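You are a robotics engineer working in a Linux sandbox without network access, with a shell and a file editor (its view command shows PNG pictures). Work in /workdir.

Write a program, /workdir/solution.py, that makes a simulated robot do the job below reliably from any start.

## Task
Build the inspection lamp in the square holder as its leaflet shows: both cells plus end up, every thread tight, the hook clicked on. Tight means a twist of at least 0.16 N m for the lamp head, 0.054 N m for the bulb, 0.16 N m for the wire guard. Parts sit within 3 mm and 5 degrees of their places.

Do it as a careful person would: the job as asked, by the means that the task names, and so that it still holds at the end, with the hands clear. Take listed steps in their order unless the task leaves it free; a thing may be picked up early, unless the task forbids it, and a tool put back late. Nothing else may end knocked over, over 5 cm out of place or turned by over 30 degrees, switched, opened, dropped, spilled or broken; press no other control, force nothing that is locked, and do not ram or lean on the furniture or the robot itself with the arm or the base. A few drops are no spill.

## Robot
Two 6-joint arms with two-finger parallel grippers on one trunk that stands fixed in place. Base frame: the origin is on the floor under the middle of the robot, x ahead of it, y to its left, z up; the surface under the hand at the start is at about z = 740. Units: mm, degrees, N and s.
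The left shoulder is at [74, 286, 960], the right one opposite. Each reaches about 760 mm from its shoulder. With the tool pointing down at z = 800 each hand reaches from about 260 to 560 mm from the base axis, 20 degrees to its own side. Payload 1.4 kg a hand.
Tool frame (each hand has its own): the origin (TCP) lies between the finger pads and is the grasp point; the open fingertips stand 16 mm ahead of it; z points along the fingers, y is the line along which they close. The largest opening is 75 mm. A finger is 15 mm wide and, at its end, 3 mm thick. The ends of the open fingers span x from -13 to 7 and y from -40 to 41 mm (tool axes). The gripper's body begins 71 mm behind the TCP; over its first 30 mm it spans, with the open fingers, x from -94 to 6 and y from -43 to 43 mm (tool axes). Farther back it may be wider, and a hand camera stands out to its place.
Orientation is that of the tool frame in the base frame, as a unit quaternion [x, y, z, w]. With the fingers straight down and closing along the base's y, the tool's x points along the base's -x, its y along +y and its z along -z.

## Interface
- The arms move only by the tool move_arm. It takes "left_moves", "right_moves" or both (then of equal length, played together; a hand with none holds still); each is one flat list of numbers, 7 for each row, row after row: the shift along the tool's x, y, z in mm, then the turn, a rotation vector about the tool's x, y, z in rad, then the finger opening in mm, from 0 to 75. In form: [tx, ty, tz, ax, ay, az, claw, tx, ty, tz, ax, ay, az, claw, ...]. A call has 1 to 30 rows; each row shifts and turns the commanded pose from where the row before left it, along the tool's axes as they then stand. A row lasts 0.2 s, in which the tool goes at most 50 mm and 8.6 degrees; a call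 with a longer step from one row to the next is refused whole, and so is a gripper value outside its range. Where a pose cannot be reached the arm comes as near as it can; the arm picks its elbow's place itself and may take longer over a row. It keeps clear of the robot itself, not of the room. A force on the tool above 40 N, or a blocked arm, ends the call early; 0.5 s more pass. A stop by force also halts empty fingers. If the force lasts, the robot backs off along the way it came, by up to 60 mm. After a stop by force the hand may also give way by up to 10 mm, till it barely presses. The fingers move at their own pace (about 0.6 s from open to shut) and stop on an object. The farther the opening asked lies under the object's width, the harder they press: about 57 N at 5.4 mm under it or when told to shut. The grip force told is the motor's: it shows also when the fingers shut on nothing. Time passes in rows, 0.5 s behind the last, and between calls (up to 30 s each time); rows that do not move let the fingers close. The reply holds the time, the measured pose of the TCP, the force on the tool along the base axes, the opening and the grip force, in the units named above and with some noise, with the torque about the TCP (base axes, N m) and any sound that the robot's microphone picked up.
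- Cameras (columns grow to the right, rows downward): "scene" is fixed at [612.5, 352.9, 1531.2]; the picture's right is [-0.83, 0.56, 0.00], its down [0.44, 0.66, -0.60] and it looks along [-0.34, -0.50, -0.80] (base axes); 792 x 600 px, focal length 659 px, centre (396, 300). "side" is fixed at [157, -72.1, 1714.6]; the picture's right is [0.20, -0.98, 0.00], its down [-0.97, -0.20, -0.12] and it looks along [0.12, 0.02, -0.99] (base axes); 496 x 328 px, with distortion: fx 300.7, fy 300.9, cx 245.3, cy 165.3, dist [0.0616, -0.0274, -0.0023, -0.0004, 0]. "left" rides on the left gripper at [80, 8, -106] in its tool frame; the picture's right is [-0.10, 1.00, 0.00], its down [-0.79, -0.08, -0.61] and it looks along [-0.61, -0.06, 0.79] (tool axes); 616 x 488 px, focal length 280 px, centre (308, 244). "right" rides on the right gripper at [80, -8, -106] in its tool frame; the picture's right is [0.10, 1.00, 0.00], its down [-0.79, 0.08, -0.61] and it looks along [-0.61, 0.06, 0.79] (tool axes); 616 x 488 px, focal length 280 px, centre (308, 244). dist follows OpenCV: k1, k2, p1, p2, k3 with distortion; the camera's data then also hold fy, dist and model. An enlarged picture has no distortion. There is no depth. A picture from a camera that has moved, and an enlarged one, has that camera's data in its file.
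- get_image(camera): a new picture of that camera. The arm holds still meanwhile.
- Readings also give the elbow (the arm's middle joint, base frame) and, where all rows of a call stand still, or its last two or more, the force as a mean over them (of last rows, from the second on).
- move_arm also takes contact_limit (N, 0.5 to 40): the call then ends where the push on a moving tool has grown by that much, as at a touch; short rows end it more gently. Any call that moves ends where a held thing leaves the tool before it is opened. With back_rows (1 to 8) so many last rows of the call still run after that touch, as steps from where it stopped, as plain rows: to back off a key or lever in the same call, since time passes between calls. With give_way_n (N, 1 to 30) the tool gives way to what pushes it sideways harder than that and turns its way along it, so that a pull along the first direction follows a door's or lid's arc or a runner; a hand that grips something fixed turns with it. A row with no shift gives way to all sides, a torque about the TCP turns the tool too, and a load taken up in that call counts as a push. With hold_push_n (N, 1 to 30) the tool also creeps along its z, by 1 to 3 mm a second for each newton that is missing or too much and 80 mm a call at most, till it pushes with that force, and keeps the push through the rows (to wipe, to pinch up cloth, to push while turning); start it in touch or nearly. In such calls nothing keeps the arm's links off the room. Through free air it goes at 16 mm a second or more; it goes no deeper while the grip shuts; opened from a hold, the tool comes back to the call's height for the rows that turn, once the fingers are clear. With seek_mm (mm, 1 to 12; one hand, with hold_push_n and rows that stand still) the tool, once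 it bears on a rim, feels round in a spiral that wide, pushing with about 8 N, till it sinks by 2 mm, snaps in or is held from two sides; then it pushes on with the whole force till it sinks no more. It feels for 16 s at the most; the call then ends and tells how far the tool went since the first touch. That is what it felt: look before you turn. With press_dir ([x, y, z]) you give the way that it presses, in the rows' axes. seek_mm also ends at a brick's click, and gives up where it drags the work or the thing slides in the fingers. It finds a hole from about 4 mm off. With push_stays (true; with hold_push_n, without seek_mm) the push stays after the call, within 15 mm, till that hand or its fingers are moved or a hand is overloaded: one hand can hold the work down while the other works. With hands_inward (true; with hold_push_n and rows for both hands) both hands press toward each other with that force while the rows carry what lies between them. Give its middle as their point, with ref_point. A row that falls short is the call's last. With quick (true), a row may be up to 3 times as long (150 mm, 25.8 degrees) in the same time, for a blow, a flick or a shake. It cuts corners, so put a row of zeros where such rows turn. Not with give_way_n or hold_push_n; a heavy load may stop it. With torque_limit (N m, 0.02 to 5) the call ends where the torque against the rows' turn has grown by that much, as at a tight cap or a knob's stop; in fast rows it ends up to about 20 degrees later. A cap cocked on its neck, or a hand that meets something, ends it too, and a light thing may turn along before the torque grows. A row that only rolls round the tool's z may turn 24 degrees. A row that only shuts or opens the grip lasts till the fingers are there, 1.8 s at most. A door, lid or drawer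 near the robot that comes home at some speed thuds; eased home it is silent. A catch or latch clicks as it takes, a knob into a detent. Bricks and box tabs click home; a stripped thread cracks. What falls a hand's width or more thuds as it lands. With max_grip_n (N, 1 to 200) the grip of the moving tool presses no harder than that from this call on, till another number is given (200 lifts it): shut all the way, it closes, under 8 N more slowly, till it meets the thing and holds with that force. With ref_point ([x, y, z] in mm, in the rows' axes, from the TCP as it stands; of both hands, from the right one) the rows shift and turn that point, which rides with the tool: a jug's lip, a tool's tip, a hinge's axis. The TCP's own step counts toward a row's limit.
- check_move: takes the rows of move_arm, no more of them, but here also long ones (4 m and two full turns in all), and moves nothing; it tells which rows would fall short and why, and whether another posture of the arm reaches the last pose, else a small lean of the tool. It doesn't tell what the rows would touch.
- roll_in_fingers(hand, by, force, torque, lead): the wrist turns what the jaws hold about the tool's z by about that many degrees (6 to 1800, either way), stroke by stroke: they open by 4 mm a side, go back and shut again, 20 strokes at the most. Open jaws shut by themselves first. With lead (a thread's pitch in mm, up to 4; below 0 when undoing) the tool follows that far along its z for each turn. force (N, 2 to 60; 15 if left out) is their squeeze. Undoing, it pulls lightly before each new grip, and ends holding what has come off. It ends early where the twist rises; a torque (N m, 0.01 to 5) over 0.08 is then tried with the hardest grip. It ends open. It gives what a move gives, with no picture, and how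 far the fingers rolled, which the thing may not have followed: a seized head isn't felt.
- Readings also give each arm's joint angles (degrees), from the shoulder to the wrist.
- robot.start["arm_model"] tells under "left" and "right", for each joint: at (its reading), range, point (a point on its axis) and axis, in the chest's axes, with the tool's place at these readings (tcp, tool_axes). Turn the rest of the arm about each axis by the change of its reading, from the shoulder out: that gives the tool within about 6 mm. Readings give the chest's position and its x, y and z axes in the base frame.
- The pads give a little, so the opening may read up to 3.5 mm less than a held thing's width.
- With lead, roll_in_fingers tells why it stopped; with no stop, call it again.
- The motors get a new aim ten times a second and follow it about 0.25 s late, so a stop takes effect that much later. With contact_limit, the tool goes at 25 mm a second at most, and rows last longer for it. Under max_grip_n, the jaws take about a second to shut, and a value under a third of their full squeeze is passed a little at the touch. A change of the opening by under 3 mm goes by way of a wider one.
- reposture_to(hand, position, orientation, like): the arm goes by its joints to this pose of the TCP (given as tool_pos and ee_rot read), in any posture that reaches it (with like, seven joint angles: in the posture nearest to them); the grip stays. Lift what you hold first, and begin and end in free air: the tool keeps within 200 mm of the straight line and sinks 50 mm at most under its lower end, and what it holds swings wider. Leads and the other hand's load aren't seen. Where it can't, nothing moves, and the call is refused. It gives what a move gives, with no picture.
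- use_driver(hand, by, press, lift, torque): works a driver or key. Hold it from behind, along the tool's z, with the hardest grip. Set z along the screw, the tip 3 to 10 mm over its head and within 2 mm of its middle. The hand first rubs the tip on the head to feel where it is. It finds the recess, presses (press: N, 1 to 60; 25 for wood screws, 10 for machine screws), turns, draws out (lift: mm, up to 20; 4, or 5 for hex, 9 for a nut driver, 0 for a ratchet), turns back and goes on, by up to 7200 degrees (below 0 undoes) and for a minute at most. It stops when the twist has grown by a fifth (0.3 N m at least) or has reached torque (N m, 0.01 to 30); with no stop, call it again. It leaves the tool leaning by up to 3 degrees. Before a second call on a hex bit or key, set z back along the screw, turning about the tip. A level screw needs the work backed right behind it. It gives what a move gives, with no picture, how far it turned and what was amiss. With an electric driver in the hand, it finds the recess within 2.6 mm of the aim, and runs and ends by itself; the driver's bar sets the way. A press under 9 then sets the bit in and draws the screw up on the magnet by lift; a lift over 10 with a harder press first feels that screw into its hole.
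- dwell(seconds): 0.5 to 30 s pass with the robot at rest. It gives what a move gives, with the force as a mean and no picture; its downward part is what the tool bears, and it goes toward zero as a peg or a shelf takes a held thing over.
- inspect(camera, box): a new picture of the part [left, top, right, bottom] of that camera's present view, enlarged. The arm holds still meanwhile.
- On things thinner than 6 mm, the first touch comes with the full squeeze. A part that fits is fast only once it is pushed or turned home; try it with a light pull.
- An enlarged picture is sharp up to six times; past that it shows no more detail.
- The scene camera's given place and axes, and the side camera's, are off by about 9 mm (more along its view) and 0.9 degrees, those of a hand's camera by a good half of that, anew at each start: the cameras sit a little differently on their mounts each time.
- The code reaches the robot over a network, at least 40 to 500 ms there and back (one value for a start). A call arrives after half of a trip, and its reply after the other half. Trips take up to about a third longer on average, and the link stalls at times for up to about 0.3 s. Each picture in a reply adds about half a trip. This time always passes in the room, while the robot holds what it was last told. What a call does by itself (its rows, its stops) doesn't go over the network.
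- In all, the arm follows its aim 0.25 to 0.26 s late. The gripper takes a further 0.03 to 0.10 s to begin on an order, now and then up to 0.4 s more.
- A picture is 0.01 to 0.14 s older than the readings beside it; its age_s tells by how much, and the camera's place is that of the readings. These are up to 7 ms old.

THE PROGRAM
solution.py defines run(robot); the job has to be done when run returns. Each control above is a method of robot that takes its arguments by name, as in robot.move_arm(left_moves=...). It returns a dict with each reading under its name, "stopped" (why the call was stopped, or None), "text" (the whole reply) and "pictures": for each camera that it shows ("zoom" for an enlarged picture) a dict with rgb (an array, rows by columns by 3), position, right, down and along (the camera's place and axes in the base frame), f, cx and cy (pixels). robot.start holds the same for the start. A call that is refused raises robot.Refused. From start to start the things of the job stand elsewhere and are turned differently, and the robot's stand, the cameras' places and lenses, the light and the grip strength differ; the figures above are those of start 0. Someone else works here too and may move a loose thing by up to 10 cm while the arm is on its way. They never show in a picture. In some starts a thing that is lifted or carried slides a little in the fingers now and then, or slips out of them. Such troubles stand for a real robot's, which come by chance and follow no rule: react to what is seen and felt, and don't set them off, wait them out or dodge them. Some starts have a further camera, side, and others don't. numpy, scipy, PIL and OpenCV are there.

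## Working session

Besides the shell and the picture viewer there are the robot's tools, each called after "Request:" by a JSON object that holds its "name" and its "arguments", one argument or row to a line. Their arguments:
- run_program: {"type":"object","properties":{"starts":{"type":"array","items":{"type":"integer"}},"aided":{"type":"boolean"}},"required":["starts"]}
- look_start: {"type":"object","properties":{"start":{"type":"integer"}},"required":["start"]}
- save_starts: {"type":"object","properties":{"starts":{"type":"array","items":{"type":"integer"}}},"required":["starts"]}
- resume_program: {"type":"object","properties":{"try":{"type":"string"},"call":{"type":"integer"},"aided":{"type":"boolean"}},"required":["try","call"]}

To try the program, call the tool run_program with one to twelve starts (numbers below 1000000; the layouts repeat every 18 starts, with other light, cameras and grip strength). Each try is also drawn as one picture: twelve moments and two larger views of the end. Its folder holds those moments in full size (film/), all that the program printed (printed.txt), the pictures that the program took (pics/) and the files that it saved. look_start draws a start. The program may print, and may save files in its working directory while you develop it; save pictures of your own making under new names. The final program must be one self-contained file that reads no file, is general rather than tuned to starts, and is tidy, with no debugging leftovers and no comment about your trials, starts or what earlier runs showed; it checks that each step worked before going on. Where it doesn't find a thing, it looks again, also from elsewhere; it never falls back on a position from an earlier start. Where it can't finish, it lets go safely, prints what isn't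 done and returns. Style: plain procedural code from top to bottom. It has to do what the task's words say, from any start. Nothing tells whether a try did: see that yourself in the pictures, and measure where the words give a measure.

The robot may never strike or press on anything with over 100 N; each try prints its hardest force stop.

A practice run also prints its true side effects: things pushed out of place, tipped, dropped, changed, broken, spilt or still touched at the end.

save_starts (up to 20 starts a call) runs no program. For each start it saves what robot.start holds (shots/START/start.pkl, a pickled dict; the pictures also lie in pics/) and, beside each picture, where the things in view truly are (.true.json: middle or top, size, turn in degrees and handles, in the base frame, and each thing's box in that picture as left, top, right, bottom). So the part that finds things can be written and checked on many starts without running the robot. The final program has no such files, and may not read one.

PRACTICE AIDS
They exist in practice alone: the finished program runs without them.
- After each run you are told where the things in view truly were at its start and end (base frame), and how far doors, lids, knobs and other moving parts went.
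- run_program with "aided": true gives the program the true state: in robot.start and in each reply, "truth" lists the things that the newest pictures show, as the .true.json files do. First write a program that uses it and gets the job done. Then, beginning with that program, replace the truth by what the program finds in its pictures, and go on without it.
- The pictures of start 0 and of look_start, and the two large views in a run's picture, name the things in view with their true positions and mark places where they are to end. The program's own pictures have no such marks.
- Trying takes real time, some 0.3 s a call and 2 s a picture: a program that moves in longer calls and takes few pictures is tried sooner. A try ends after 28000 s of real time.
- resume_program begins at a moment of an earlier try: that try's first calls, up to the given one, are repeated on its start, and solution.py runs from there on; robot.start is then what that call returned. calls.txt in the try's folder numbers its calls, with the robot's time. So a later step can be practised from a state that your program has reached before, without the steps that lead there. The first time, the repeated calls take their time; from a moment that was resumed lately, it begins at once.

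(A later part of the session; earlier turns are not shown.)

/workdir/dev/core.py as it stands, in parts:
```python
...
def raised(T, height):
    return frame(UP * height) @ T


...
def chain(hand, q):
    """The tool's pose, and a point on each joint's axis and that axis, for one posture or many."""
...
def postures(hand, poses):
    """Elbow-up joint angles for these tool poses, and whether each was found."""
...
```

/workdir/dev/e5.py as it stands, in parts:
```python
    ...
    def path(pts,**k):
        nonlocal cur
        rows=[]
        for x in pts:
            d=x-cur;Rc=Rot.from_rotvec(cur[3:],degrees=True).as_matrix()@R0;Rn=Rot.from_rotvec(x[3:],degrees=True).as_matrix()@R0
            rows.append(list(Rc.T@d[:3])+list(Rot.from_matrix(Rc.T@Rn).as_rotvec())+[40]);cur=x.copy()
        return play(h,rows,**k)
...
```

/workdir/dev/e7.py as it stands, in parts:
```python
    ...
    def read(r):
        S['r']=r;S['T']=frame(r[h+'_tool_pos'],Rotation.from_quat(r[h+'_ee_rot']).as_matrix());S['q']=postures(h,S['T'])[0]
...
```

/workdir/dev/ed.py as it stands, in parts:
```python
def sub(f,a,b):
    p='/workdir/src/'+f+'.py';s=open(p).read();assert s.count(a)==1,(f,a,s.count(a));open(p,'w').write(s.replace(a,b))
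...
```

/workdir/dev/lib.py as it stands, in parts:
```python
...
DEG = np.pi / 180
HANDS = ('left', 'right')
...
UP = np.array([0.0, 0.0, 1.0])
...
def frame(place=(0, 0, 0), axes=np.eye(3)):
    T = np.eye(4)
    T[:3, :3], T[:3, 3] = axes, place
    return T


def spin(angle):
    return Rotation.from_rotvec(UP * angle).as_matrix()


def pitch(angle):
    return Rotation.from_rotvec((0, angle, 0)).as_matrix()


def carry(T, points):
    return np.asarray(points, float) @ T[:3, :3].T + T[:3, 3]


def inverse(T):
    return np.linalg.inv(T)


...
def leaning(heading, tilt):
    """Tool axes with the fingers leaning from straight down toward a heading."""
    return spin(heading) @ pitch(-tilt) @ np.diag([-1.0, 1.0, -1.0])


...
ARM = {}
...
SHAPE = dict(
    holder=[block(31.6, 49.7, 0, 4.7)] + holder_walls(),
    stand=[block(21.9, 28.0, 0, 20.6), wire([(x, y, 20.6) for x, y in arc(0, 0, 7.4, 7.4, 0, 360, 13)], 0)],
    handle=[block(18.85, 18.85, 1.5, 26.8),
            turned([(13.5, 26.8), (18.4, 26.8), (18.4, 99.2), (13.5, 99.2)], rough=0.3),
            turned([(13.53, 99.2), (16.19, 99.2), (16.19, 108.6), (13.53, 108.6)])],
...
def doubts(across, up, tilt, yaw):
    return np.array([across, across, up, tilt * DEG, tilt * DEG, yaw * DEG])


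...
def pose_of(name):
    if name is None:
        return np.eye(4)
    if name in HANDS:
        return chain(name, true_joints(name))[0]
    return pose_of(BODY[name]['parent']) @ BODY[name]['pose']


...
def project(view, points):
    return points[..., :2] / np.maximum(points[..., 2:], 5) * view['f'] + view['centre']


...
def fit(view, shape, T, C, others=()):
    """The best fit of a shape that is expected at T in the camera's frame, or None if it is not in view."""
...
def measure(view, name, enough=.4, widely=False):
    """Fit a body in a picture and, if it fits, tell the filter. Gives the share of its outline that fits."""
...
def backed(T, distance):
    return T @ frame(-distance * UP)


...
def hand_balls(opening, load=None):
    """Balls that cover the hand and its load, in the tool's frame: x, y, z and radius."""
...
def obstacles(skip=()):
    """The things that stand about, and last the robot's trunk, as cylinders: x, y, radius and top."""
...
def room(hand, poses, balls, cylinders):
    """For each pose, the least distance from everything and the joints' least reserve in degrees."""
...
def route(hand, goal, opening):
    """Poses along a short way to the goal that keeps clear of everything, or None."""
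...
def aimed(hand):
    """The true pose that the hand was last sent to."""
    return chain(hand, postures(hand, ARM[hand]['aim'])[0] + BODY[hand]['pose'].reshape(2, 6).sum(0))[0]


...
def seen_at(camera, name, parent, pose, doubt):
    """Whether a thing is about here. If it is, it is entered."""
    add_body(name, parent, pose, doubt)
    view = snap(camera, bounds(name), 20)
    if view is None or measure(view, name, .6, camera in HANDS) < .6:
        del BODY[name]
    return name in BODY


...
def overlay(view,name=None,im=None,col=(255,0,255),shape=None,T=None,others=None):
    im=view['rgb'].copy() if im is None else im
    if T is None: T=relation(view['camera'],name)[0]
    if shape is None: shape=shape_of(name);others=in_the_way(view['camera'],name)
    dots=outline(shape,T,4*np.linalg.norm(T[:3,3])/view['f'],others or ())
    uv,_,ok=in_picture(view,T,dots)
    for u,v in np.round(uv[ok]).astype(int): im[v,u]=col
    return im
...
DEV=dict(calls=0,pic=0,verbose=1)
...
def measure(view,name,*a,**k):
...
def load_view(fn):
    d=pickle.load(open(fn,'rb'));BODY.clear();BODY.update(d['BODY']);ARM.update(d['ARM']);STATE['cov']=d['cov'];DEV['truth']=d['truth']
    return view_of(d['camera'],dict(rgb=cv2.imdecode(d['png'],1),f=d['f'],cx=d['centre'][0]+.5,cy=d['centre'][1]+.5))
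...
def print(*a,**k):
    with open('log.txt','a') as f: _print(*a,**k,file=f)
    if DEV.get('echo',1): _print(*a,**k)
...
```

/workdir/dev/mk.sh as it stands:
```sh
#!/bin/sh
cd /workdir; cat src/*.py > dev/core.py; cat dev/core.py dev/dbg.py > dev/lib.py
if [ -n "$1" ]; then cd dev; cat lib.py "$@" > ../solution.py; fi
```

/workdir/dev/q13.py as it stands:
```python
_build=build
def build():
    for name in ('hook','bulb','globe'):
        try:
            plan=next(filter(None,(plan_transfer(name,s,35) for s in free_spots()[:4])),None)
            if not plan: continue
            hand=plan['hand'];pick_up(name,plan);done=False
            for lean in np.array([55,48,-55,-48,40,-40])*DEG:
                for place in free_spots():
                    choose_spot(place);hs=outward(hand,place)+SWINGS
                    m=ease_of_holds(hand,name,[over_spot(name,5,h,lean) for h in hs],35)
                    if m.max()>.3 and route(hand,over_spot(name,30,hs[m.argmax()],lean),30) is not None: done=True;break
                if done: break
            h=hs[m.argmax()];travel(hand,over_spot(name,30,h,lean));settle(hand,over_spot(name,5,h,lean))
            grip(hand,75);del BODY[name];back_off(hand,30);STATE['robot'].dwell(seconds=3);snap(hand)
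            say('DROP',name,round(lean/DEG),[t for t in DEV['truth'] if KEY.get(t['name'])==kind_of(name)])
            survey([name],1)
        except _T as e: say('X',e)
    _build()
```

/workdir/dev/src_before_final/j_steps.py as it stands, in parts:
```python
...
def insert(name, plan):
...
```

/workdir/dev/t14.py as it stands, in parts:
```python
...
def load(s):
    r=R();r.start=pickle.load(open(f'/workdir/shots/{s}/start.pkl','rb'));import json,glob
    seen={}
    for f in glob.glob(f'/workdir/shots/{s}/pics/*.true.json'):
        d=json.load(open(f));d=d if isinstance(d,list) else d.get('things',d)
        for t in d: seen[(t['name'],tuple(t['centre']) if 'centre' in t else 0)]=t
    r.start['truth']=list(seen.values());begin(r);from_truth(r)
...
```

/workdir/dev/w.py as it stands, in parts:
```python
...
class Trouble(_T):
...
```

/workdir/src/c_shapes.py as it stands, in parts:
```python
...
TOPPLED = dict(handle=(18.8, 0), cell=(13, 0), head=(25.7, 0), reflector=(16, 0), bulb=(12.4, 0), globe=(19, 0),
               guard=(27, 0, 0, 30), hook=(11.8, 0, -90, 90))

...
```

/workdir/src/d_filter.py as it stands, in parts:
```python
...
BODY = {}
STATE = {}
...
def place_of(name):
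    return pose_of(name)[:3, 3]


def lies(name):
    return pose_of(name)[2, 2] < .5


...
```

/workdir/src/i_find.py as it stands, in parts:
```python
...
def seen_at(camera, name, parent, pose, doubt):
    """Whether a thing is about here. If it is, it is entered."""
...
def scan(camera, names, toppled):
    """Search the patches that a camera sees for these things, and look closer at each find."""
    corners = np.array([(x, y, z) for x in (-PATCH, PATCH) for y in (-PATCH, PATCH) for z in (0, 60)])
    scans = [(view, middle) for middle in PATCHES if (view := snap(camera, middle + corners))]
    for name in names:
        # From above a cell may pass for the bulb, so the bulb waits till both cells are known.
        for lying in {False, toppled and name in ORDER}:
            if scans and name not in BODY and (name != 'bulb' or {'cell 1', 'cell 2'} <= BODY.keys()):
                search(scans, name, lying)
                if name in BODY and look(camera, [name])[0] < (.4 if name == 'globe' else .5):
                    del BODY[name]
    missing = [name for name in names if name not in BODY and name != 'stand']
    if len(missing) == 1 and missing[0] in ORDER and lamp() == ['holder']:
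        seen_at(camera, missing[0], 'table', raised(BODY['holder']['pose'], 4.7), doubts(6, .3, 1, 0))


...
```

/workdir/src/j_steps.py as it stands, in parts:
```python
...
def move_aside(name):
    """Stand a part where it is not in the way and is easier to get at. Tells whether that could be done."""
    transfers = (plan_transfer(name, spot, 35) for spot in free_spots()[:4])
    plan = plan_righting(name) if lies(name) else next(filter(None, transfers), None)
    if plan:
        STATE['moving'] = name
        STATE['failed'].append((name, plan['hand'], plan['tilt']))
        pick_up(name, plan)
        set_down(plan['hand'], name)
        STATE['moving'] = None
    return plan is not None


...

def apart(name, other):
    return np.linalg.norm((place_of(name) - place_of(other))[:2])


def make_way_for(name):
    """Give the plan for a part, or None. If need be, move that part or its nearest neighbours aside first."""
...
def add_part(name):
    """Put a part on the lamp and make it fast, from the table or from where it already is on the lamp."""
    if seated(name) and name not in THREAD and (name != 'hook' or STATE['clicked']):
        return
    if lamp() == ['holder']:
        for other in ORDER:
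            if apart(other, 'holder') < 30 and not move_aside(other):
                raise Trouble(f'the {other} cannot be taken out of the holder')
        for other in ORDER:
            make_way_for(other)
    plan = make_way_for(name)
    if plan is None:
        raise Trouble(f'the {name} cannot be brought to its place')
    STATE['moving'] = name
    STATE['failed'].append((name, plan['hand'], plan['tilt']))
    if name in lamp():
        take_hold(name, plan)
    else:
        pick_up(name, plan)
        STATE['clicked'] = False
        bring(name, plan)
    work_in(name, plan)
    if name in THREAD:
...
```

```bash
cd /workdir/dev; export OMP_NUM_THREADS=1 OPENBLAS_NUM_THREADS=1; cat > t36.py <<'E'
from lib import *
import glob
DEV['save']=0;DEV['verbose']=0
W=sys.stdout.write;tiles=[]
for run,lo,hi,c,y0 in (('030_start9',54,118,(513,256,750),-24),('030_start12',60,124,(426,-190,750),177),('030_start3',150,240,(347,96,750),41)):
    cand=[];row=[]
    for n in range(lo,hi):
        fn=f'/workdir/runs/{run}/s{n:04d}.pkl'
        if not os.path.exists(fn): continue
        v=load_view(fn);p=carry(inverse(pose_of(v['camera'])),c);uv=project(v,p);s=v['f']/p[2]
        if p[2]>20 and (uv>35*s).all() and (uv<v['size']-35*s).all(): cand.append((s,fn))
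    cand.sort(reverse=True)
    for s,fn in cand[:4]:
        v=load_view(fn);eye=inverse(pose_of(v['camera']));best=[]
        for dy in (-15,0,15):
          for roll in (-120,-90,-60,60,90,120):
            T=frame(c,spin((y0+dy)*DEG)@pitch(96*DEG))@frame(-UP*27.5,spin(roll*DEG))
            f=fit(v,SHAPE['hook'],eye@T,np.diag(doubts(6,6,4,15)**2))
            if f: best.append((f['share'],pose_of(v['camera'])@f['pose']))
        sh,T=max(best,key=lambda b:b[0]);e=Rotation.from_matrix(T[:3,:3]).as_euler('ZYZ',degrees=True)
        W(f"{run} {fn[-9:]} s {s:.1f} share {sh:.2f} ZYZ {e.round()} mid {carry(T,UP*27.5).round(1)}\n")
        im=overlay(v,shape=SHAPE['hook'],T=eye@T,col=(255,255,0));u,w=project(v,carry(eye,c)).astype(int);r=int(40*s)
        row.append(cv2.resize(im[max(0,w-r):w+r,max(0,u-r):u+r],(240,240),interpolation=cv2.INTER_CUBIC))
    tiles.append(np.hstack(row))
cv2.imwrite('/workdir/pics/a.png',np.vstack(tiles)[:,:,::-1])
E
python3 t36.py
```

```text
030_start9 s0090.pkl s 1.8 share 0.26 ZYZ [ -9.  97. 126.] mid [520.2 240.6 743. ]
030_start9 s0080.pkl s 1.8 share 0.26 ZYZ [-27. 100. 117.] mid [504.9 256.7 740.5]
030_start9 s0117.pkl s 1.7 share 0.38 ZYZ [ -44.   91. -151.] mid [500.1 256.9 755.8]
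030_start9 s0062.pkl s 1.6 share 0.37 ZYZ [-29.  98. -84.] mid [513.8 238.8 738.3]
030_start12 s0066.pkl s 2.3 share 0.41 ZYZ [-163.   97.   92.] mid [ 439.8 -196.7  751.8]
030_start12 s0063.pkl s 2.3 share 0.39 ZYZ [-162.   98.   92.] mid [ 439.  -198.4  750.8]
030_start12 s0075.pkl s 2.1 share 0.45 ZYZ [-177.   93.   88.] mid [ 434.3 -193.6  757.8]
030_start12 s0094.pkl s 1.7 share 0.45 ZYZ [178.  95. 120.] mid [ 433.1 -204.1  755.7]
030_start3 s0200.pkl s 2.0 share 0.50 ZYZ [ 44. 102. -81.] mid [345.7  97.7 746.4]
030_start3 s0209.pkl s 1.8 share 0.16 ZYZ [59. 97. 71.] mid [340.3  92.1 745.6]
030_start3 s0154.pkl s 1.8 share 0.49 ZYZ [ 20. 103. -83.] mid [343.7  96.6 750.6]
030_start3 s0218.pkl s 1.8 share 0.37 ZYZ [ 38.  94. -89.] mid [343.1  91.9 751. ]
```

View /workdir/pics/a.png

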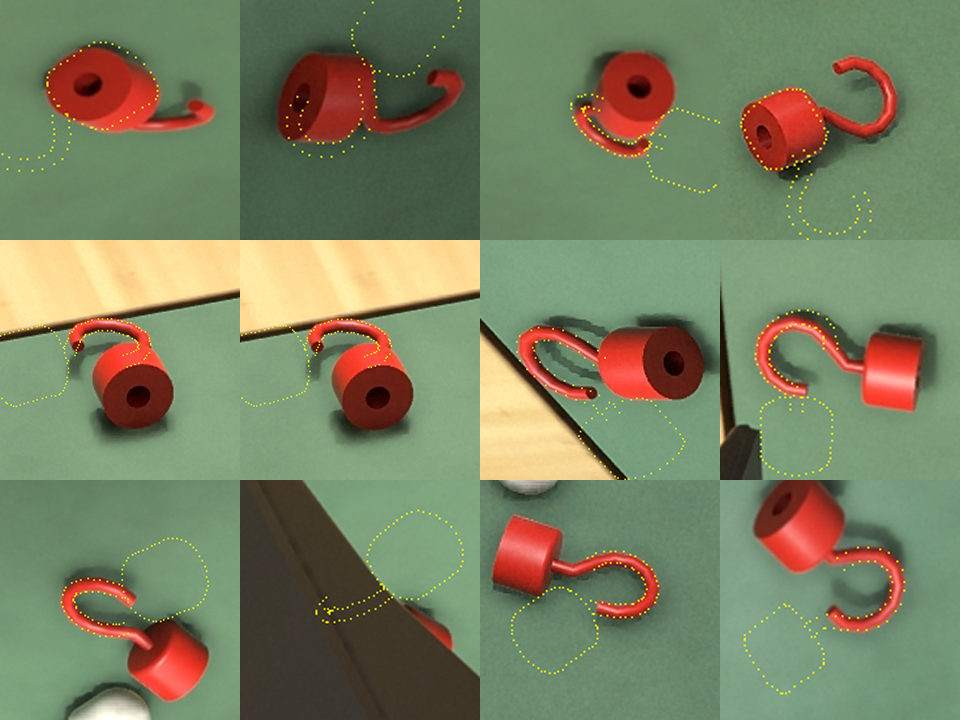

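```bash
cd /workdir/dev; export OMP_NUM_THREADS=1 OPENBLAS_NUM_THREADS=1; sed -i 's/for dy in (-15,0,15)/for dy in (-100,-80,80,100)/; s/cand\[:4\]/cand[:4]/' t36.py; python3 t36.py
```

```text
030_start9 s0090.pkl s 1.8 share 0.79 ZYZ [ 68.  95. -63.] mid [509.  260.1 745.9]
030_start9 s0080.pkl s 1.8 share 0.89 ZYZ [ 68.  95. -63.] mid [507.9 259.5 749.2]
030_start9 s0117.pkl s 1.7 share 0.84 ZYZ [ 69.  95. -66.] mid [506.9 257.6 747.7]
030_start9 s0062.pkl s 1.6 share 0.94 ZYZ [ 69.  96. -66.] mid [507.3 256.9 750.4]
030_start12 s0066.pkl s 2.3 share 0.88 ZYZ [-92.  95. -81.] mid [ 426.8 -190.   750.7]
030_start12 s0063.pkl s 2.3 share 0.87 ZYZ [-92.  95. -80.] mid [ 427.  -188.7  751.6]
030_start12 s0075.pkl s 2.1 share 0.91 ZYZ [-91.  95. -81.] mid [ 425.7 -188.9  752. ]
030_start12 s0094.pkl s 1.7 share 0.80 ZYZ [-93.  94. -80.] mid [ 431.5 -192.2  743.4]
030_start3 s0200.pkl s 2.0 share 0.90 ZYZ [-47.  95.  81.] mid [345.  110.4 749.9]
030_start3 s0209.pkl s 1.8 share 0.42 ZYZ [120.  93. 152.] mid [336.   95.  749.7]
030_start3 s0154.pkl s 1.8 share 0.92 ZYZ [-47.  96.  81.] mid [347.2 111.6 746.7]
030_start3 s0218.pkl s 1.8 share 0.90 ZYZ [-47.  94.  82.] mid [345.  108.5 749.1]
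```

```bash
cd /workdir/dev; cat ed.py; cat > e40.py <<'E'
from ed import *
sub('c_shapes.py',"hook=(11.8, 0, -90, 90))","hook=(10.2, -5, -75, 75))")
sub('i_find.py',"""        seen_at(camera, missing[0], 'table', raised(BODY['holder']['pose'], 4.7), doubts(6, .3, 1, 0))
""","""        name, socket = missing[0], raised(BODY['holder']['pose'], 4.7)
        if seen_at(camera, name, 'table', socket, doubts(6, .3, 1, 0)) and apart(name, 'holder') > 13:
            del BODY[name]
""")
sub('j_steps.py',"""def apart(name, other):
    return np.linalg.norm((place_of(name) - place_of(other))[:2])


""","")
sub('d_filter.py',"""def lies(name):""","""def apart(name, other):
    return np.linalg.norm((place_of(name) - place_of(other))[:2])


def lies(name):""")
sub('j_steps.py',"""            if apart(other, 'holder') < 30 and not move_aside(other):
""","""            if apart(other, 'holder') < 30 and not move_aside(other):
                STATE['moving'] = other
""")
sub('j_steps.py',"""    if plan is None:
        raise Trouble(f'the {name} cannot be brought to its place')
    STATE['moving'] = name
""","""    STATE['moving'] = name
    if plan is None:
        raise Trouble(f'the {name} cannot be brought to its place')
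""")
E
python3 e40.py; ./mk.sh w.py q13.py; grep -h "FOUND bulb\|seen_at bulb True" -A1 ../runs/02[3-5]*/log.txt | grep -A1 "seen_at" | cut -c1-150; grep -l "seen_at bulb True" ../runs/*/log.txt
```

```text
def sub(f,a,b):
    p='/workdir/src/'+f+'.py';s=open(p).read();assert s.count(a)==1,(f,a,s.count(a));open(p,'w').write(s.replace(a,b))
def span(f,a,z,b):
    p='/workdir/src/'+f+'.py';s=open(p).read();i=s.index(a);j=s.index(z,i) if z else len(s);open(p,'w').write(s[:i]+b+s[j:])
[55] seen_at bulb True
[55] PART handle t 57.5
../runs/023_start62/log.txtTraceback (most recent call last):
  File "/workdir/dev/e40.py", line 2, in <module>
    sub('c_shapes.py',"hook=(11.8, 0, -90, 90))","hook=(10.2, -5, -75, 75))")
    ~~~^^^^^^^^^^^^^^^^^^^^^^^^^^^^^^^^^^^^^^^^^^^^^^^^^^^^^^^^^^^^^^^^^^^^^^
  File "/workdir/dev/ed.py", line 2, in sub
    p='/workdir/src/'+f+'.py';s=open(p).read();assert s.count(a)==1,(f,a,s.count(a));open(p,'w').write(s.replace(a,b))
                                ~~~~^^^
FileNotFoundError: [Errno 2] No such file or directory: '/workdir/src/c_shapes.py.py'
```

```bash
cd /workdir/dev; sed -i "s/\.py',/',/" e40.py; python3 e40.py; ./mk.sh w.py q13.py; cd ..; for r in 023_start62 025_start108; do echo $r; grep "FOUND\|seen_at\|TROUBLE" runs/$r/log.txt | cut -c1-130 | head -24; done
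```

```text
023_start62
[11] FOUND head camera scene [630. 115. 739.] | head[614.0, 115.0] z740.0 t0 y149.0
[12] FOUND cell 1 camera scene [588. 301. 740.] | cell[576.0, 301.0] z740.0 t0 y142.0 cell[392.0, 151.0] z740.0 t0 y-137.0
[21] FOUND holder camera left [514.  88. 740.] | 
[22] FOUND stand camera left [400.  -1. 740.] | 
[23] FOUND guard camera left [452. -72. 740.] | guard[465.0, -70.0] z740.0 t0 y72.0
[24] FOUND cell 2 camera left [407. 157. 740.] | cell[576.0, 301.0] z740.0 t0 y142.0 cell[392.0, 151.0] z740.0 t0 y-137.0
[25] FOUND hook camera left [ 398. -100.  740.] | hook[390.0, -105.0] z740.0 t0 y133.0
[26] FOUND reflector camera left [401. 255. 740.] | reflector[388.0, 251.0] z740.0 t0 y9.0
[35] FOUND handle camera left [618.  25. 740.] | handle[608.0, 22.0] z740.0 t0 y121.0
[53] FOUND globe camera right [550. -73. 740.] | globe[551.0, -67.0] z740.0 t0 y129.0
[55] seen_at bulb True
[132] seen_at cell 1 False
[154] seen_at cell 2 True
025_start108
[11] FOUND holder camera scene [372. -61. 740.] | 
[12] FOUND stand camera scene [ 267. -151.  740.] | 
[13] FOUND guard camera scene [453.  16. 740.] | guard[445.0, 16.0] z740.0 t0 y-174.0
[14] FOUND cell 1 camera scene [291. 187. 740.] | cell[286.0, 190.0] z740.0 t0 y165.0 cell[242.0, -40.0] z740.0 t0 y84.0
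[15] FOUND cell 2 camera scene [246. -44. 740.] | cell[286.0, 190.0] z740.0 t0 y165.0 cell[242.0, -40.0] z740.0 t0 y84.0
[16] FOUND hook camera scene [ 241. -267.  740.] | hook[237.0, -263.0] z740.0 t0 y57.0
[17] FOUND reflector camera scene [ 452. -194.  740.] | reflector[446.0, -193.0] z740.0 t0 y178.0
[26] FOUND handle camera left [420. 107. 740.] | handle[419.0, 104.0] z740.0 t0 y10.0
[27] FOUND head camera left [ 363. -185.  740.] | head[357.0, -187.0] z740.0 t0 y163.0
[69] FOUND globe camera right [ 238. -199.  740.] | globe[230.0, -199.0] z740.0 t0 y-81.0
[152] FOUND globe camera right [ 239. -197.  740.] | globe[230.0, -199.0] z740.0 t0 y-81.0
[178] TROUBLE not found: bulb, globe | globe[230.0, -199.0] z740.0 t0 y-81.0 bulb[369.0, -62.0] z745.0 t0 y43.0
```

```bash
cd /workdir; python3 - <<'E'
import pickle,glob,sys
sys.path.insert(0,'dev')
for run in ('023_start62','025_start108'):
    fs=sorted(glob.glob(f'runs/{run}/s0*.pkl'));last=None
    for f in fs[:75]:
        t=pickle.load(open(f,'rb'))['truth']
        b=[x['centre'] for x in t or [] if x['name']=='bulb']
        if b and b!=last: print(run,f[-9:],b);last=b
E
ls shots | tr '\n' ' '; python3 - <<'E'
import json,glob
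for s in (0,8,18,26,36,44):
    for f in glob.glob(f'/workdir/shots/{s}/**/*scene*.true.json',recursive=True):
        d=json.load(open(f));d=d if isinstance(d,list) else d.get('things',d)
        print(s,[(t['name'],t.get('centre')) for t in d if t['name'] in('bulb','red scrap tray')])
E
```

```text
023_start62 s0001.pkl [[515.0, 100.0, 770.0]]
023_start62 s0065.pkl [[512.0, 100.0, 799.0]]
023_start62 s0067.pkl [[484.0, 266.0, 797.0]]
023_start62 s0072.pkl [[484.0, 269.0, 765.0]]
025_start108 s0001.pkl [[369.0, -62.0, 770.0]]
0 1 10 11 12 13 14 15 16 17 2 3 4 5 6 7 8 9 0 [('bulb', [369.0, -62.0, 770.0]), ('red scrap tray', [265.0, 300.0, 752.0])]
8 [('bulb', [515.0, 100.0, 770.0]), ('red scrap tray', [415.0, 450.0, 752.0])]
```

```bash
cd /workdir/dev; sed -i "s/apart(name, 'holder') > 13/apart(name, 'holder') > 16/" ../src/i_find.py; ./mk.sh w.py q13.py; python3 -c "import ast;ast.parse(open('/workdir/solution.py').read())"
```

```text
(no output)
```

Request:
{"name": "run_program", "arguments": {
  "starts": [3,9,12],
  "aided": true
}}

```text
start 3: the program ran to its end; ended at 89 s after 68 calls; force stops 0; side effects: none; picture: runs/031_start3/film.png
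truly, at the start (base frame, mm): lamp handle middle [616.0, 17.0, 794.0], turned 124.0 degrees; dry cell middle [473.0, 178.0, 765.0], turned 125.0 degrees; dry cell middle [337.0, 282.0, 765.0], turned -18.0 degrees; reflector middle [624.0, -58.0, 748.0], turned -37.0 degrees; lamp globe middle [343.0, -129.0, 774.0], turned 108.0 degrees; lamp head middle [602.0, 229.0, 758.0], turned 12.0 degrees; bulb middle [560.0, 115.0, 765.0], turned -147.0 degrees; wire guard middle [463.0, -116.0, 783.0], turned -123.0 degrees; swivel hook middle [322.0, 167.0, 767.0], turned -174.0 degrees; yellow patch lead middle [395.0, -407.0, 743.0]; red scrap tray middle [365.0, 400.0, 752.0], turned -87.0 degrees; yellow banana plug middle [541.0, -485.0, 747.0], turned 90.0 degrees; black thumb nut middle [465.0, 519.0, 876.0], turned -90.0 degrees; yellow banana plug middle [541.0, -329.0, 747.0], turned 90.0 degrees; blue banana plug middle [541.0, -532.0, 747.0], turned 90.0 degrees; stripped gear middle [515.0, 415.0, 754.0], turned -90.0 degrees
truly, at the end (base frame, mm): lamp handle middle [616.0, 17.0, 794.0], turned 124.0 degrees; dry cell middle [473.0, 178.0, 765.0], turned 125.0 degrees; dry cell middle [337.0, 282.0, 765.0], turned -18.0 degrees; reflector middle [624.0, -58.0, 748.0], turned -37.0 degrees; lamp globe middle [343.0, -129.0, 774.0], turned 108.0 degrees; lamp head middle [602.0, 229.0, 758.0], turned 12.0 degrees; bulb middle [560.0, 115.0, 765.0], turned -147.0 degrees; wire guard middle [463.0, -116.0, 783.0], turned -123.0 degrees; swivel hook middle [405.0, 154.0, 750.0], turned 17.0 degrees; black thumb nut middle [465.0, 519.0, 876.0], turned -90.0 degrees; gearbox cover middle [465.0, 580.0, 858.0], turned -90.0 degrees; red scrap tray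 middle [365.0, 400.0, 752.0], turned -87.0 degrees; stripped gear middle [515.0, 415.0, 754.0], turned -90.0 degrees; lamp leaflet middle [771.0, 14.0, 873.0], turned -87.0 degrees
^^^^^^
  File "solution.py", line 1630, in g
    r=f(*a,**k)
  File "solution.py", line 1453, in add_part
    if apart(other, 'holder') < 30 and not move_aside(other):
       ~~~~~^^^^^^^^^^^^^^^^^
  File "solution.py", line 370, in apart
    return np.linalg.norm((place_of(name) - place_of(other))[:2])
                           ~~~~~~~~^^^^^^
  File "solution.py", line 366, in place_of
    return pose_of(name)[:3, 3]
           ~~~~~~~^^^^^^
  File "solution.py", line 362, in pose_of
    return pose_of(BODY[name]['parent']) @ BODY[name]['pose']
                   ~~~~^^^^^^
KeyError: 'hook'

there is no clear way for the right hand; there is no clear way for the right hand; there is no clear way for the right hand || [] t 88.7

start 9: the program ran to its end; ended at 1544 s after 959 calls; force stops 0; side effects: none; picture: runs/031_start9/film.png
truly, at the start (base frame, mm): lamp handle middle [266.0, -167.0, 794.0], turned 120.0 degrees; dry cell middle [427.0, 319.0, 765.0], turned 114.0 degrees; dry cell middle [411.0, 148.0, 765.0], turned -94.0 degrees; reflector middle [360.0, 187.0, 748.0], turned 93.0 degrees; lamp globe middle [488.0, -53.0, 774.0], turned 54.0 degrees; lamp head middle [362.0, -63.0, 758.0], turned -63.0 degrees; bulb middle [333.0, 52.0, 765.0], turned -117.0 degrees; wire guard middle [356.0, -165.0, 783.0], turned -171.0 degrees; swivel hook middle [510.0, 27.0, 767.0], turned 115.0 degrees; yellow banana plug middle [491.0, -329.0, 747.0], turned 90.0 degrees; yellow patch lead middle [345.0, -407.0, 743.0]; red scrap tray middle [315.0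, 400.0, 752.0], turned -87.0 degrees; black thumb nut middle [415.0, 519.0, 876.0], turned -90.0 degrees; stripped gear middle [465.0, 415.0, 754.0], turned -90.0 degrees; lamp leaflet middle [682.0, 122.0, 873.0], turned -102.0 degrees; yellow banana plug middle [491.0, -485.0, 747.0], turned 90.0 degrees
truly, at the end (base frame, mm): lamp handle middle [266.0, -167.0, 794.0], turned 120.0 degrees; dry cell middle [427.0, 319.0, 765.0], turned 114.0 degrees; dry cell middle [411.0, 148.0, 765.0], turned -94.0 degrees; reflector middle [360.0, 187.0, 748.0], turned 93.0 degrees; lamp globe middle [501.0, -26.0, 759.0], turned 170.0 degrees; lamp head middle [362.0, -63.0, 758.0], turned -63.0 degrees; bulb middle [472.0, 243.0, 753.0], turned 31.0 degrees; wire guard middle [356.0, -165.0, 783.0], turned -171.0 degrees; swivel hook middle [509.0, 260.0, 750.0], turned -19.0 degrees; black thumb nut middle [415.0, 519.0, 876.0], turned -90.0 degrees; gearbox cover middle [415.0, 580.0, 858.0], turned -90.0 degrees; red scrap tray middle [315.0, 400.0, 752.0], turned -87.0 degrees; yellow patch lead middle [345.0, -407.0, 743.0]; stripped gear middle [465.0, 415.0, 754.0], turned -90.0 degrees; yellow banana plug middle [491.0, -485.0, 747.0], turned 90.0 degrees; blue banana plug middle [491.0, -532.0, 747.0], turned 90.0 degrees
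the hook cannot be taken out of the holder; the hook cannot be taken out of the holder; the hook cannot be taken out of the holder; the hook cannot be taken out of the holder; the hook cannot be taken out of the holder; the hook cannot be taken out of the holder; the hook cannot be taken out of the holder; the hook cannot be taken out of the holder; the hook cannot be taken out of the holder; the  || ['The lamp is not finished; not done: handle, cell 1, cell 2, head, reflector, bulb, globe, guard, hook.'] t 1544.3

start 12: the program ran to its end; ended at 603 s after 416 calls; force stops 0; side effects: none; picture: runs/031_start12/film.png
truly, at the start (base frame, mm): lamp handle middle [429.0, 165.0, 794.0], turned -54.0 degrees; dry cell middle [461.0, 327.0, 765.0], turned 108.0 degrees; dry cell middle [364.0, 10.0, 765.0], turned -5.0 degrees; reflector middle [605.0, 6.0, 748.0], turned 179.0 degrees; lamp globe middle [573.0, -72.0, 774.0], turned 41.0 degrees; lamp head middle [587.0, 245.0, 758.0], turned 127.0 degrees; bulb middle [422.0, 229.0, 765.0], turned -72.0 degrees; wire guard middle [532.0, -169.0, 783.0], turned 164.0 degrees; swivel hook middle [432.0, -109.0, 767.0], turned -75.0 degrees; black thumb nut middle [465.0, 519.0, 876.0], turned -90.0 degrees; gearbox cover middle [465.0, 580.0, 858.0], turned -90.0 degrees; red scrap tray middle [365.0, 400.0, 752.0], turned -87.0 degrees; stripped gear middle [515.0, 415.0, 754.0], turned -90.0 degrees; yellow banana plug middle [541.0, -329.0, 747.0], turned 90.0 degrees; yellow patch lead middle [395.0, -407.0, 743.0]
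truly, at the end (base frame, mm): lamp handle middle [429.0, 165.0, 794.0], turned -54.0 degrees; dry cell middle [461.0, 327.0, 765.0], turned 108.0 degrees; dry cell middle [364.0, 10.0, 765.0], turned -5.0 degrees; reflector middle [605.0, 6.0, 748.0], turned 179.0 degrees; lamp globe middle [326.0, 73.0, 759.0], turned 27.0 degrees; lamp head middle [587.0, 245.0, 758.0], turned 127.0 degrees; bulb middle [438.0, -118.0, 753.0], turned -22.0 degrees; wire guard middle [532.0, -169.0, 783.0], turned 164.0 degrees; swivel hook middle [423.0, -181.0, 750.0], turned 172.0 degrees; yellow patch lead middle [395.0, -407.0, 743.0]; black thumb nut middle [465.0, 519.0, 876.0], turned -90.0 degrees; red scrap tray middle [365.0, 400.0, 752.0], turned -87.0 degrees; stripped gear middle [515.0, 415.0, 754.0], turned -90.0 degrees; gearbox cover middle [465.0, 580.0, 858.0], turned -90.0 degrees; yellow banana plug middle [541.0, -485.0, 747.0], turned 90.0 degrees; blue banana plug middle [541.0, -532.0, 747.0], turned 90.0 degrees
^^^^^
  File "solution.py", line 1630, in g
    r=f(*a,**k)
  File "solution.py", line 1453, in add_part
    if apart(other, 'holder') < 30 and not move_aside(other):
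       ~~~~~^^^^^^^^^^^^^^^^^
  File "solution.py", line 370, in apart
    return np.linalg.norm((place_of(name) - place_of(other))[:2])
                           ~~~~~~~~^^^^^^
  File "solution.py", line 366, in place_of
    return pose_of(name)[:3, 3]
           ~~~~~~~^^^^^^
  File "solution.py", line 362, in pose_of
    return pose_of(BODY[name]['parent']) @ BODY[name]['pose']
                   ~~~~^^^^^^
KeyError: 'globe'

not found: globe || [] t 595.0
```

```bash
cd /workdir; echo ==3; grep -v "   see" runs/031_start3/log.txt | sed -n '/DROP/,$p' | cut -c1-170 | head -14; echo ==9; grep -B1 "seen_at hook True" runs/031_start9/log.txt | cut -c1-150 | head -8; grep "DROP\|LYING\|RIGHT" runs/031_start9/log.txt | cut -c1-170 | head -12;  echo ==12; grep "DROP\|LYING\|RIGHT\|X " runs/031_start12/log.txt | cut -c1-170 | head
```

```text
==3
[68] DROP hook 55 [{'name': 'swivel hook', 'centre': [405.0, 154.0, 750.0], 'size': [29.0, 24.0, 55.0], 'yaw': 17.0, 'tilt': 96, 'foot_top_z': [730.0, 770.0]}]
[68] >> park ['right'] t 88.7
[68] TROUBLE there is no clear way for the right hand | 
[68] X there is no clear way for the right hand
[68] PLAN bulb [561. 130. 739.] -> [378. 173. 739.] left tilt 25 pick -18 put -21 swing -21..-21 cpu 28
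[68] >> pick_up ['bulb'] t 88.7
[68] >> park ['right'] t 88.7
[68] TROUBLE there is no clear way for the right hand | 
[68] X there is no clear way for the right hand
[68] PLAN globe [ 349. -120.  739.] -> [378. 173. 739.] left tilt 25 pick -55 put -21 swing -21..-21 cpu 31
[68] >> pick_up ['globe'] t 88.7
[68] >> park ['right'] t 88.7
[68] TROUBLE there is no clear way for the right hand | 
[68] X there is no clear way for the right hand
==9
[131]    see right hook 0.76 moved [ 20.9 -17.5  -7.9  -0.1  -1.3 -89.7]
[131] seen_at hook True
--
[430]    see right hook 0.75 moved [ 21.3 -16.6  -6.8   0.3  -1.6 -90.1]
[430] seen_at hook True
--
[496]    see right hook 0.75 moved [ 21.  -16.   -6.    0.2  -1.2 -89.8]
[496] seen_at hook True
[67] DROP hook 55 [{'name': 'swivel hook', 'centre': [509.0, 260.0, 750.0], 'size': [29.0, 24.0, 55.0], 'yaw': -19.0, 'tilt': 96, 'foot_top_z': [730.0, 770.0]}]
[148] DROP bulb 55 [{'name': 'bulb', 'centre': [472.0, 243.0, 753.0], 'size': [25.0, 25.0, 51.0], 'yaw': 31.0, 'tilt': 90, 'foot_top_z': [736.0, 769.0]}]
[248] FOUND bulb LYING camera scene [482. 224. 752.] | bulb[472.0, 243.0] z736.0 t90 y31.0
[266] DROP globe 55 [{'name': 'lamp globe', 'centre': [501.0, -26.0, 759.0], 'size': [38.0, 38.0, 68.0], 'yaw': 170.0, 'tilt': 90, 'foot_top_z': [732.0, 786.0]}]
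[366] FOUND globe LYING camera scene [494. -59. 759.] | globe[501.0, -26.0] z732.0 t90 y170.0
==12
[60] DROP hook 55 [{'name': 'swivel hook', 'centre': [423.0, -181.0, 750.0], 'size': [29.0, 24.0, 55.0], 'yaw': 172.0, 'tilt': 95, 'foot_top_z': [730.0, 770.0]}]
[141] DROP bulb 55 [{'name': 'bulb', 'centre': [438.0, -118.0, 753.0], 'size': [25.0, 25.0, 51.0], 'yaw': -22.0, 'tilt': 90, 'foot_top_z': [736.0, 769.0]}]
[232] FOUND bulb LYING camera scene [ 432. -143.  752.] | bulb[438.0, -118.0] z736.0 t90 y-22.0
[250] DROP globe 55 [{'name': 'lamp globe', 'centre': [326.0, 73.0, 759.0], 'size': [38.0, 38.0, 68.0], 'yaw': 27.0, 'tilt': 90, 'foot_top_z': [736.0, 782.0]}]
[416] X not found: globe
```

```bash
cd /workdir; python3 -c "
import cv2,numpy as np
a=[cv2.resize(cv2.imread(f),(616,488)) for f in ('runs/031_start9/v0131.jpg','runs/030_start3/v0131.jpg')]
cv2.imwrite('pics/a.png',np.hstack(a))"
```

```text
(no output)
```

View /workdir/pics/a.png

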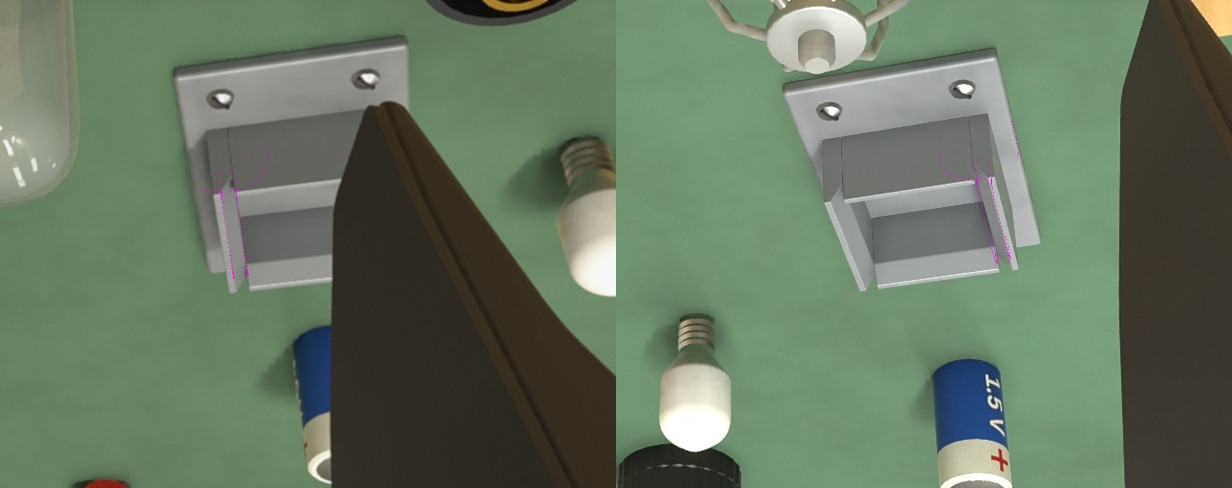

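```bash
cd /workdir/dev; export OMP_NUM_THREADS=1 OPENBLAS_NUM_THREADS=1; cat > e41.py <<'E'
from ed import *
sub('i_find',"measure(view, name, .6, camera in HANDS) < .6","measure(view, name, .6, camera in HANDS and parent != 'table') < .6")
E
python3 e41.py; ./mk.sh; ls ../runs/031_start3/s006*; cat > t37.py <<'E'
from lib import *
W=sys.stdout.write
v=load_view('/workdir/runs/031_start3/s0068.pkl')
hand='right';T=aimed(hand)
W(f"{T.round(2)}\n q {(ARM[hand]['q']/DEG).round()} range {(ARM[hand]['range']/DEG).T}\n")
balls,cyl=hand_balls(75),obstacles()
goal=frame((290,-450,980),leaning(-30*DEG,10*DEG))
st=[T,goal]+[raised(T,u) for u in (30,70,120,180)]+[raised(backed(T,b),u) for b,u in((50,0),(100,0),(100,60))]+[frame((a,0,u))@T for a,u in((40,40),(80,90))]
W(f"{np.round(room(hand,np.array(st),balls,cyl))}\n")
W(f"{route(hand,goal,75) is not None}\n")
E
python3 t37.py
```

```text
../runs/031_start3/s0061.pkl
../runs/031_start3/s0068.pkl
[[ -0.38   0.89  -0.26 399.74]
 [  0.73   0.47   0.5  160.39]
 [  0.57   0.    -0.82 845.52]
 [  0.     0.     0.     1.  ]]
 q [ 39.  70.  41.  64.  58. 105.] range [[-148.  -88.    2.  -88.    2. -118.]
 [ 173.  118.  175.   88.  178.  118.]]
[[ 47. 137.  74. 112. 161. 204.  86. 109. 157.  79. 101.]
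 [ 13.  19. -23.   3. -99. -99. -24.   0. -99. -99. -99.]]
False
```

```bash
cd /workdir/dev; export OMP_NUM_THREADS=1 OPENBLAS_NUM_THREADS=1; cat >> t37.py <<'E'
q,f=postures(hand,np.array(st));W(f"{np.c_[(q/DEG).round(),f]}\n")
way=chain(hand,np.linspace(q[0],q[1],30))[0]
W(f"{np.round(room(hand,way,balls,cyl))}\n")
E
python3 t37.py | tail -16
```

```text
[[ 47. 137.  74. 112. 161. 204.  86. 109. 157.  79. 101.]
 [ 13.  19. -23.   3. -99. -99. -24.   0. -99. -99. -99.]]
False
[[ 41.  68.  41.  61.  56. 106.   1.]
 [-33.   1. 103.  66.  89.  -3.   1.]
 [ 41.  89.  -8.  90.  56. 106.   1.]
 [ 41.  72.  17.  81.  56. 106.   1.]
 [ 41.  57.  38.  76.  56. 106.   0.]
 [ 41.  52.  38.  85.  60.  91.   0.]
 [ 38.  88.  -9.  94.  56. 102.   1.]
 [ 35.  69.  22.  85.  56.  98.   1.]
 [ 35.  55.  38.  83.  56.  98.   0.]
 [ 38.  66.  38.  69.  56. 101.   0.]
 [ 36.  61.  38.  78.  64.  74.   0.]]
[[ 47.  55.  71.  66.  58.  56.  63.  65.  59.  57.  62.  68.  75.  88. 106. 122. 134. 147. 162. 178. 195. 212. 210. 201. 192. 182. 174. 166. 151. 137.]
 [ 13.  17. -33.  23.  23.  23.  23.  23.  22.  22.  22.  22.  22.  22.  21.  21.  21.  21.  21.  20.  20.  20.  20.  20.  20.  19.  19.  19.  19.  19.]]
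```

```bash
cd /workdir/dev; export OMP_NUM_THREADS=1 OPENBLAS_NUM_THREADS=1; cat > t38.py <<'E'
from lib import *
W=sys.stdout.write
v=load_view('/workdir/runs/031_start3/s0068.pkl')
def post2(hand, poses,lo=25,it=12):
    arm = ARM[hand]
    q = np.tile(np.array([0, 25, 95, 40, 90, 0]) * DEG, poses.shape[:-2] + (1,))
    out = poses[..., :3, 3] - arm['points'][0]
    q[..., 0] = np.arctan2(out[..., 1], out[..., 0]) * np.sign(arm['axes'][0][2])
    for _ in range(it):
        T, points, axes = chain(hand, q)
        swing = np.cross(T[..., :3, :3], poses[..., :3, :3], axis=-2).sum(-1) / 2
        miss = np.concatenate([(poses - T)[..., :3, 3] / 200, swing], -1)
        if np.abs(miss).max() < 1e-6: break
        J = np.concatenate([np.cross(axes, T[..., None, :3, 3] - points) / 200, axes], -1)
        step = np.linalg.solve(J @ J.swapaxes(-1, -2) + 1e-4 * np.eye(6), J @ miss[..., None])[..., 0]
        q = q + step / np.maximum(1, np.abs(step).max(-1, keepdims=True) / .5)
        q[...,2]=np.maximum(q[...,2],lo*DEG)
    return q, np.abs(miss).max(-1) < 1e-3
rng=np.random.default_rng(0);hand='right';R=ARM[hand]['range']
q=rng.uniform([-60,-30,20,-85,20,-115],[60,100,170,85,160,115],(60000,6))*DEG
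T=chain(hand,q)[0];ok=(T[:,2,3]>745)&(T[:,2,3]<1100)&(T[:,0,3]>220)&(T[:,2,2]<-.5);q,T=q[ok],T[ok]
for name,f in (('old',postures),('15',lambda h,p:post2(h,p,15)),('18',lambda h,p:post2(h,p,18)),('20',lambda h,p:post2(h,p,20)),('18/16',lambda h,p:post2(h,p,18,16))):
    p,found=f(hand,T);good=found&(np.abs(p-q).max(1)<.02)
    W(f"{name} n {len(q)} all {good.mean():.4f} "+' '.join(f"{lo}:{good[(q[:,2]>lo*DEG)&(q[:,2]<(lo+15)*DEG)].mean():.3f}" for lo in (20,35,50,65,80,110,140))+'\n')
E
python3 t38.py
```

```text
old n 7276 all 0.9893 20:0.934 35:0.954 50:0.973 65:0.991 80:0.999 110:1.000 140:1.000
15 n 7276 all 0.9907 20:0.919 35:0.958 50:0.988 65:0.997 80:1.000 110:1.000 140:1.000
18 n 7276 all 0.9916 20:0.925 35:0.962 50:0.992 65:0.997 80:1.000 110:1.000 140:1.000
20 n 7276 all 0.9930 20:0.937 35:0.965 50:0.995 65:0.999 80:1.000 110:1.000 140:1.000
18/16 n 7276 all 0.9916 20:0.925 35:0.962 50:0.992 65:0.997 80:1.000 110:1.000 140:1.000
```

```bash
cd /workdir/dev; export OMP_NUM_THREADS=1 OPENBLAS_NUM_THREADS=1; cat > t38.py <<'E'
from lib import *
W=sys.stdout.write
v=load_view('/workdir/runs/031_start3/s0068.pkl')
def post2(hand, poses,lo=20,it=12,lim=.5,damp=0,roll=False,init=(0, 25, 95, 40, 90, 0)):
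    arm = ARM[hand]
    q = np.tile(np.array(init) * DEG, poses.shape[:-2] + (1,))
    out = poses[..., :3, 3] - arm['points'][0]
    q[..., 0] = np.arctan2(out[..., 1], out[..., 0]) * np.sign(arm['axes'][0][2])
    for k in range(it):
        T, points, axes = chain(hand, q)
        swing = np.cross(T[..., :3, :3], poses[..., :3, :3], axis=-2).sum(-1) / 2
        miss = np.concatenate([(poses - T)[..., :3, 3] / 200, swing], -1)
        if np.abs(miss).max() < 1e-6: break
        J = np.concatenate([np.cross(axes, T[..., None, :3, 3] - points) / 200, axes], -1)
        step = np.linalg.solve(J @ J.swapaxes(-1, -2) + (1e-4+damp*(miss**2).sum(-1)[...,None,None]) * np.eye(6), J @ miss[..., None])[..., 0]
        q = q + step / np.maximum(1, np.abs(step).max(-1, keepdims=True) / lim)
        if lo: q[...,2]=np.maximum(q[...,2],lo*DEG)
    return q, np.abs(miss).max(-1) < 1e-3
rng=np.random.default_rng(0);hand='right';R=ARM[hand]['range']
q=rng.uniform([-60,-30,20,-85,20,-115],[60,100,170,85,160,115],(60000,6))*DEG
T=chain(hand,q)[0];ok=(T[:,2,3]>745)&(T[:,2,3]<1100)&(T[:,0,3]>220)&(T[:,2,2]<-.5);q,T=q[ok],T[ok]
for kw in (dict(lo=0),dict(lo=0,damp=.3),dict(lo=0,damp=1),dict(lo=0,damp=1,it=16),dict(lo=0,damp=.5,it=14,lim=9),dict(lo=0,damp=1,it=16,lim=9),dict(lo=0,damp=.2,it=12,lim=9),dict(lo=0,it=20,lim=.25)):
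    p,found=post2(hand,T,**kw);good=found&(np.abs(p-q).max(1)<.02)
    W(f"{kw} all {good.mean():.4f} unfound {1-found.mean():.4f} "+' '.join(f"{lo}:{good[(q[:,2]>lo*DEG)&(q[:,2]<(lo+15)*DEG)].mean():.3f}" for lo in (20,35,50,65,80,110,140))+'\n')
E
python3 t38.py
```

```text
{'lo': 0} all 0.9893 unfound 0.0003 20:0.934 35:0.954 50:0.973 65:0.991 80:0.999 110:1.000 140:1.000
{'lo': 0, 'damp': 0.3} all 1.0000 unfound 0.0000 20:1.000 35:1.000 50:1.000 65:1.000 80:1.000 110:1.000 140:1.000
{'lo': 0, 'damp': 1} all 1.0000 unfound 0.0000 20:1.000 35:1.000 50:1.000 65:1.000 80:1.000 110:1.000 140:1.000
{'lo': 0, 'damp': 1, 'it': 16} all 1.0000 unfound 0.0000 20:1.000 35:1.000 50:1.000 65:1.000 80:1.000 110:1.000 140:1.000
{'lo': 0, 'damp': 0.5, 'it': 14, 'lim': 9} all 1.0000 unfound 0.0000 20:1.000 35:1.000 50:1.000 65:1.000 80:1.000 110:1.000 140:1.000
{'lo': 0, 'damp': 1, 'it': 16, 'lim': 9} all 1.0000 unfound 0.0000 20:1.000 35:1.000 50:1.000 65:1.000 80:1.000 110:1.000 140:1.000
{'lo': 0, 'damp': 0.2, 'it': 12, 'lim': 9} all 1.0000 unfound 0.0000 20:1.000 35:1.000 50:1.000 65:1.000 80:1.000 110:1.000 140:1.000
{'lo': 0, 'it': 20, 'lim': 0.25} all 0.9926 unfound 0.0014 20:0.946 35:0.967 50:0.987 65:0.995 80:1.000 110:1.000 140:1.000
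```

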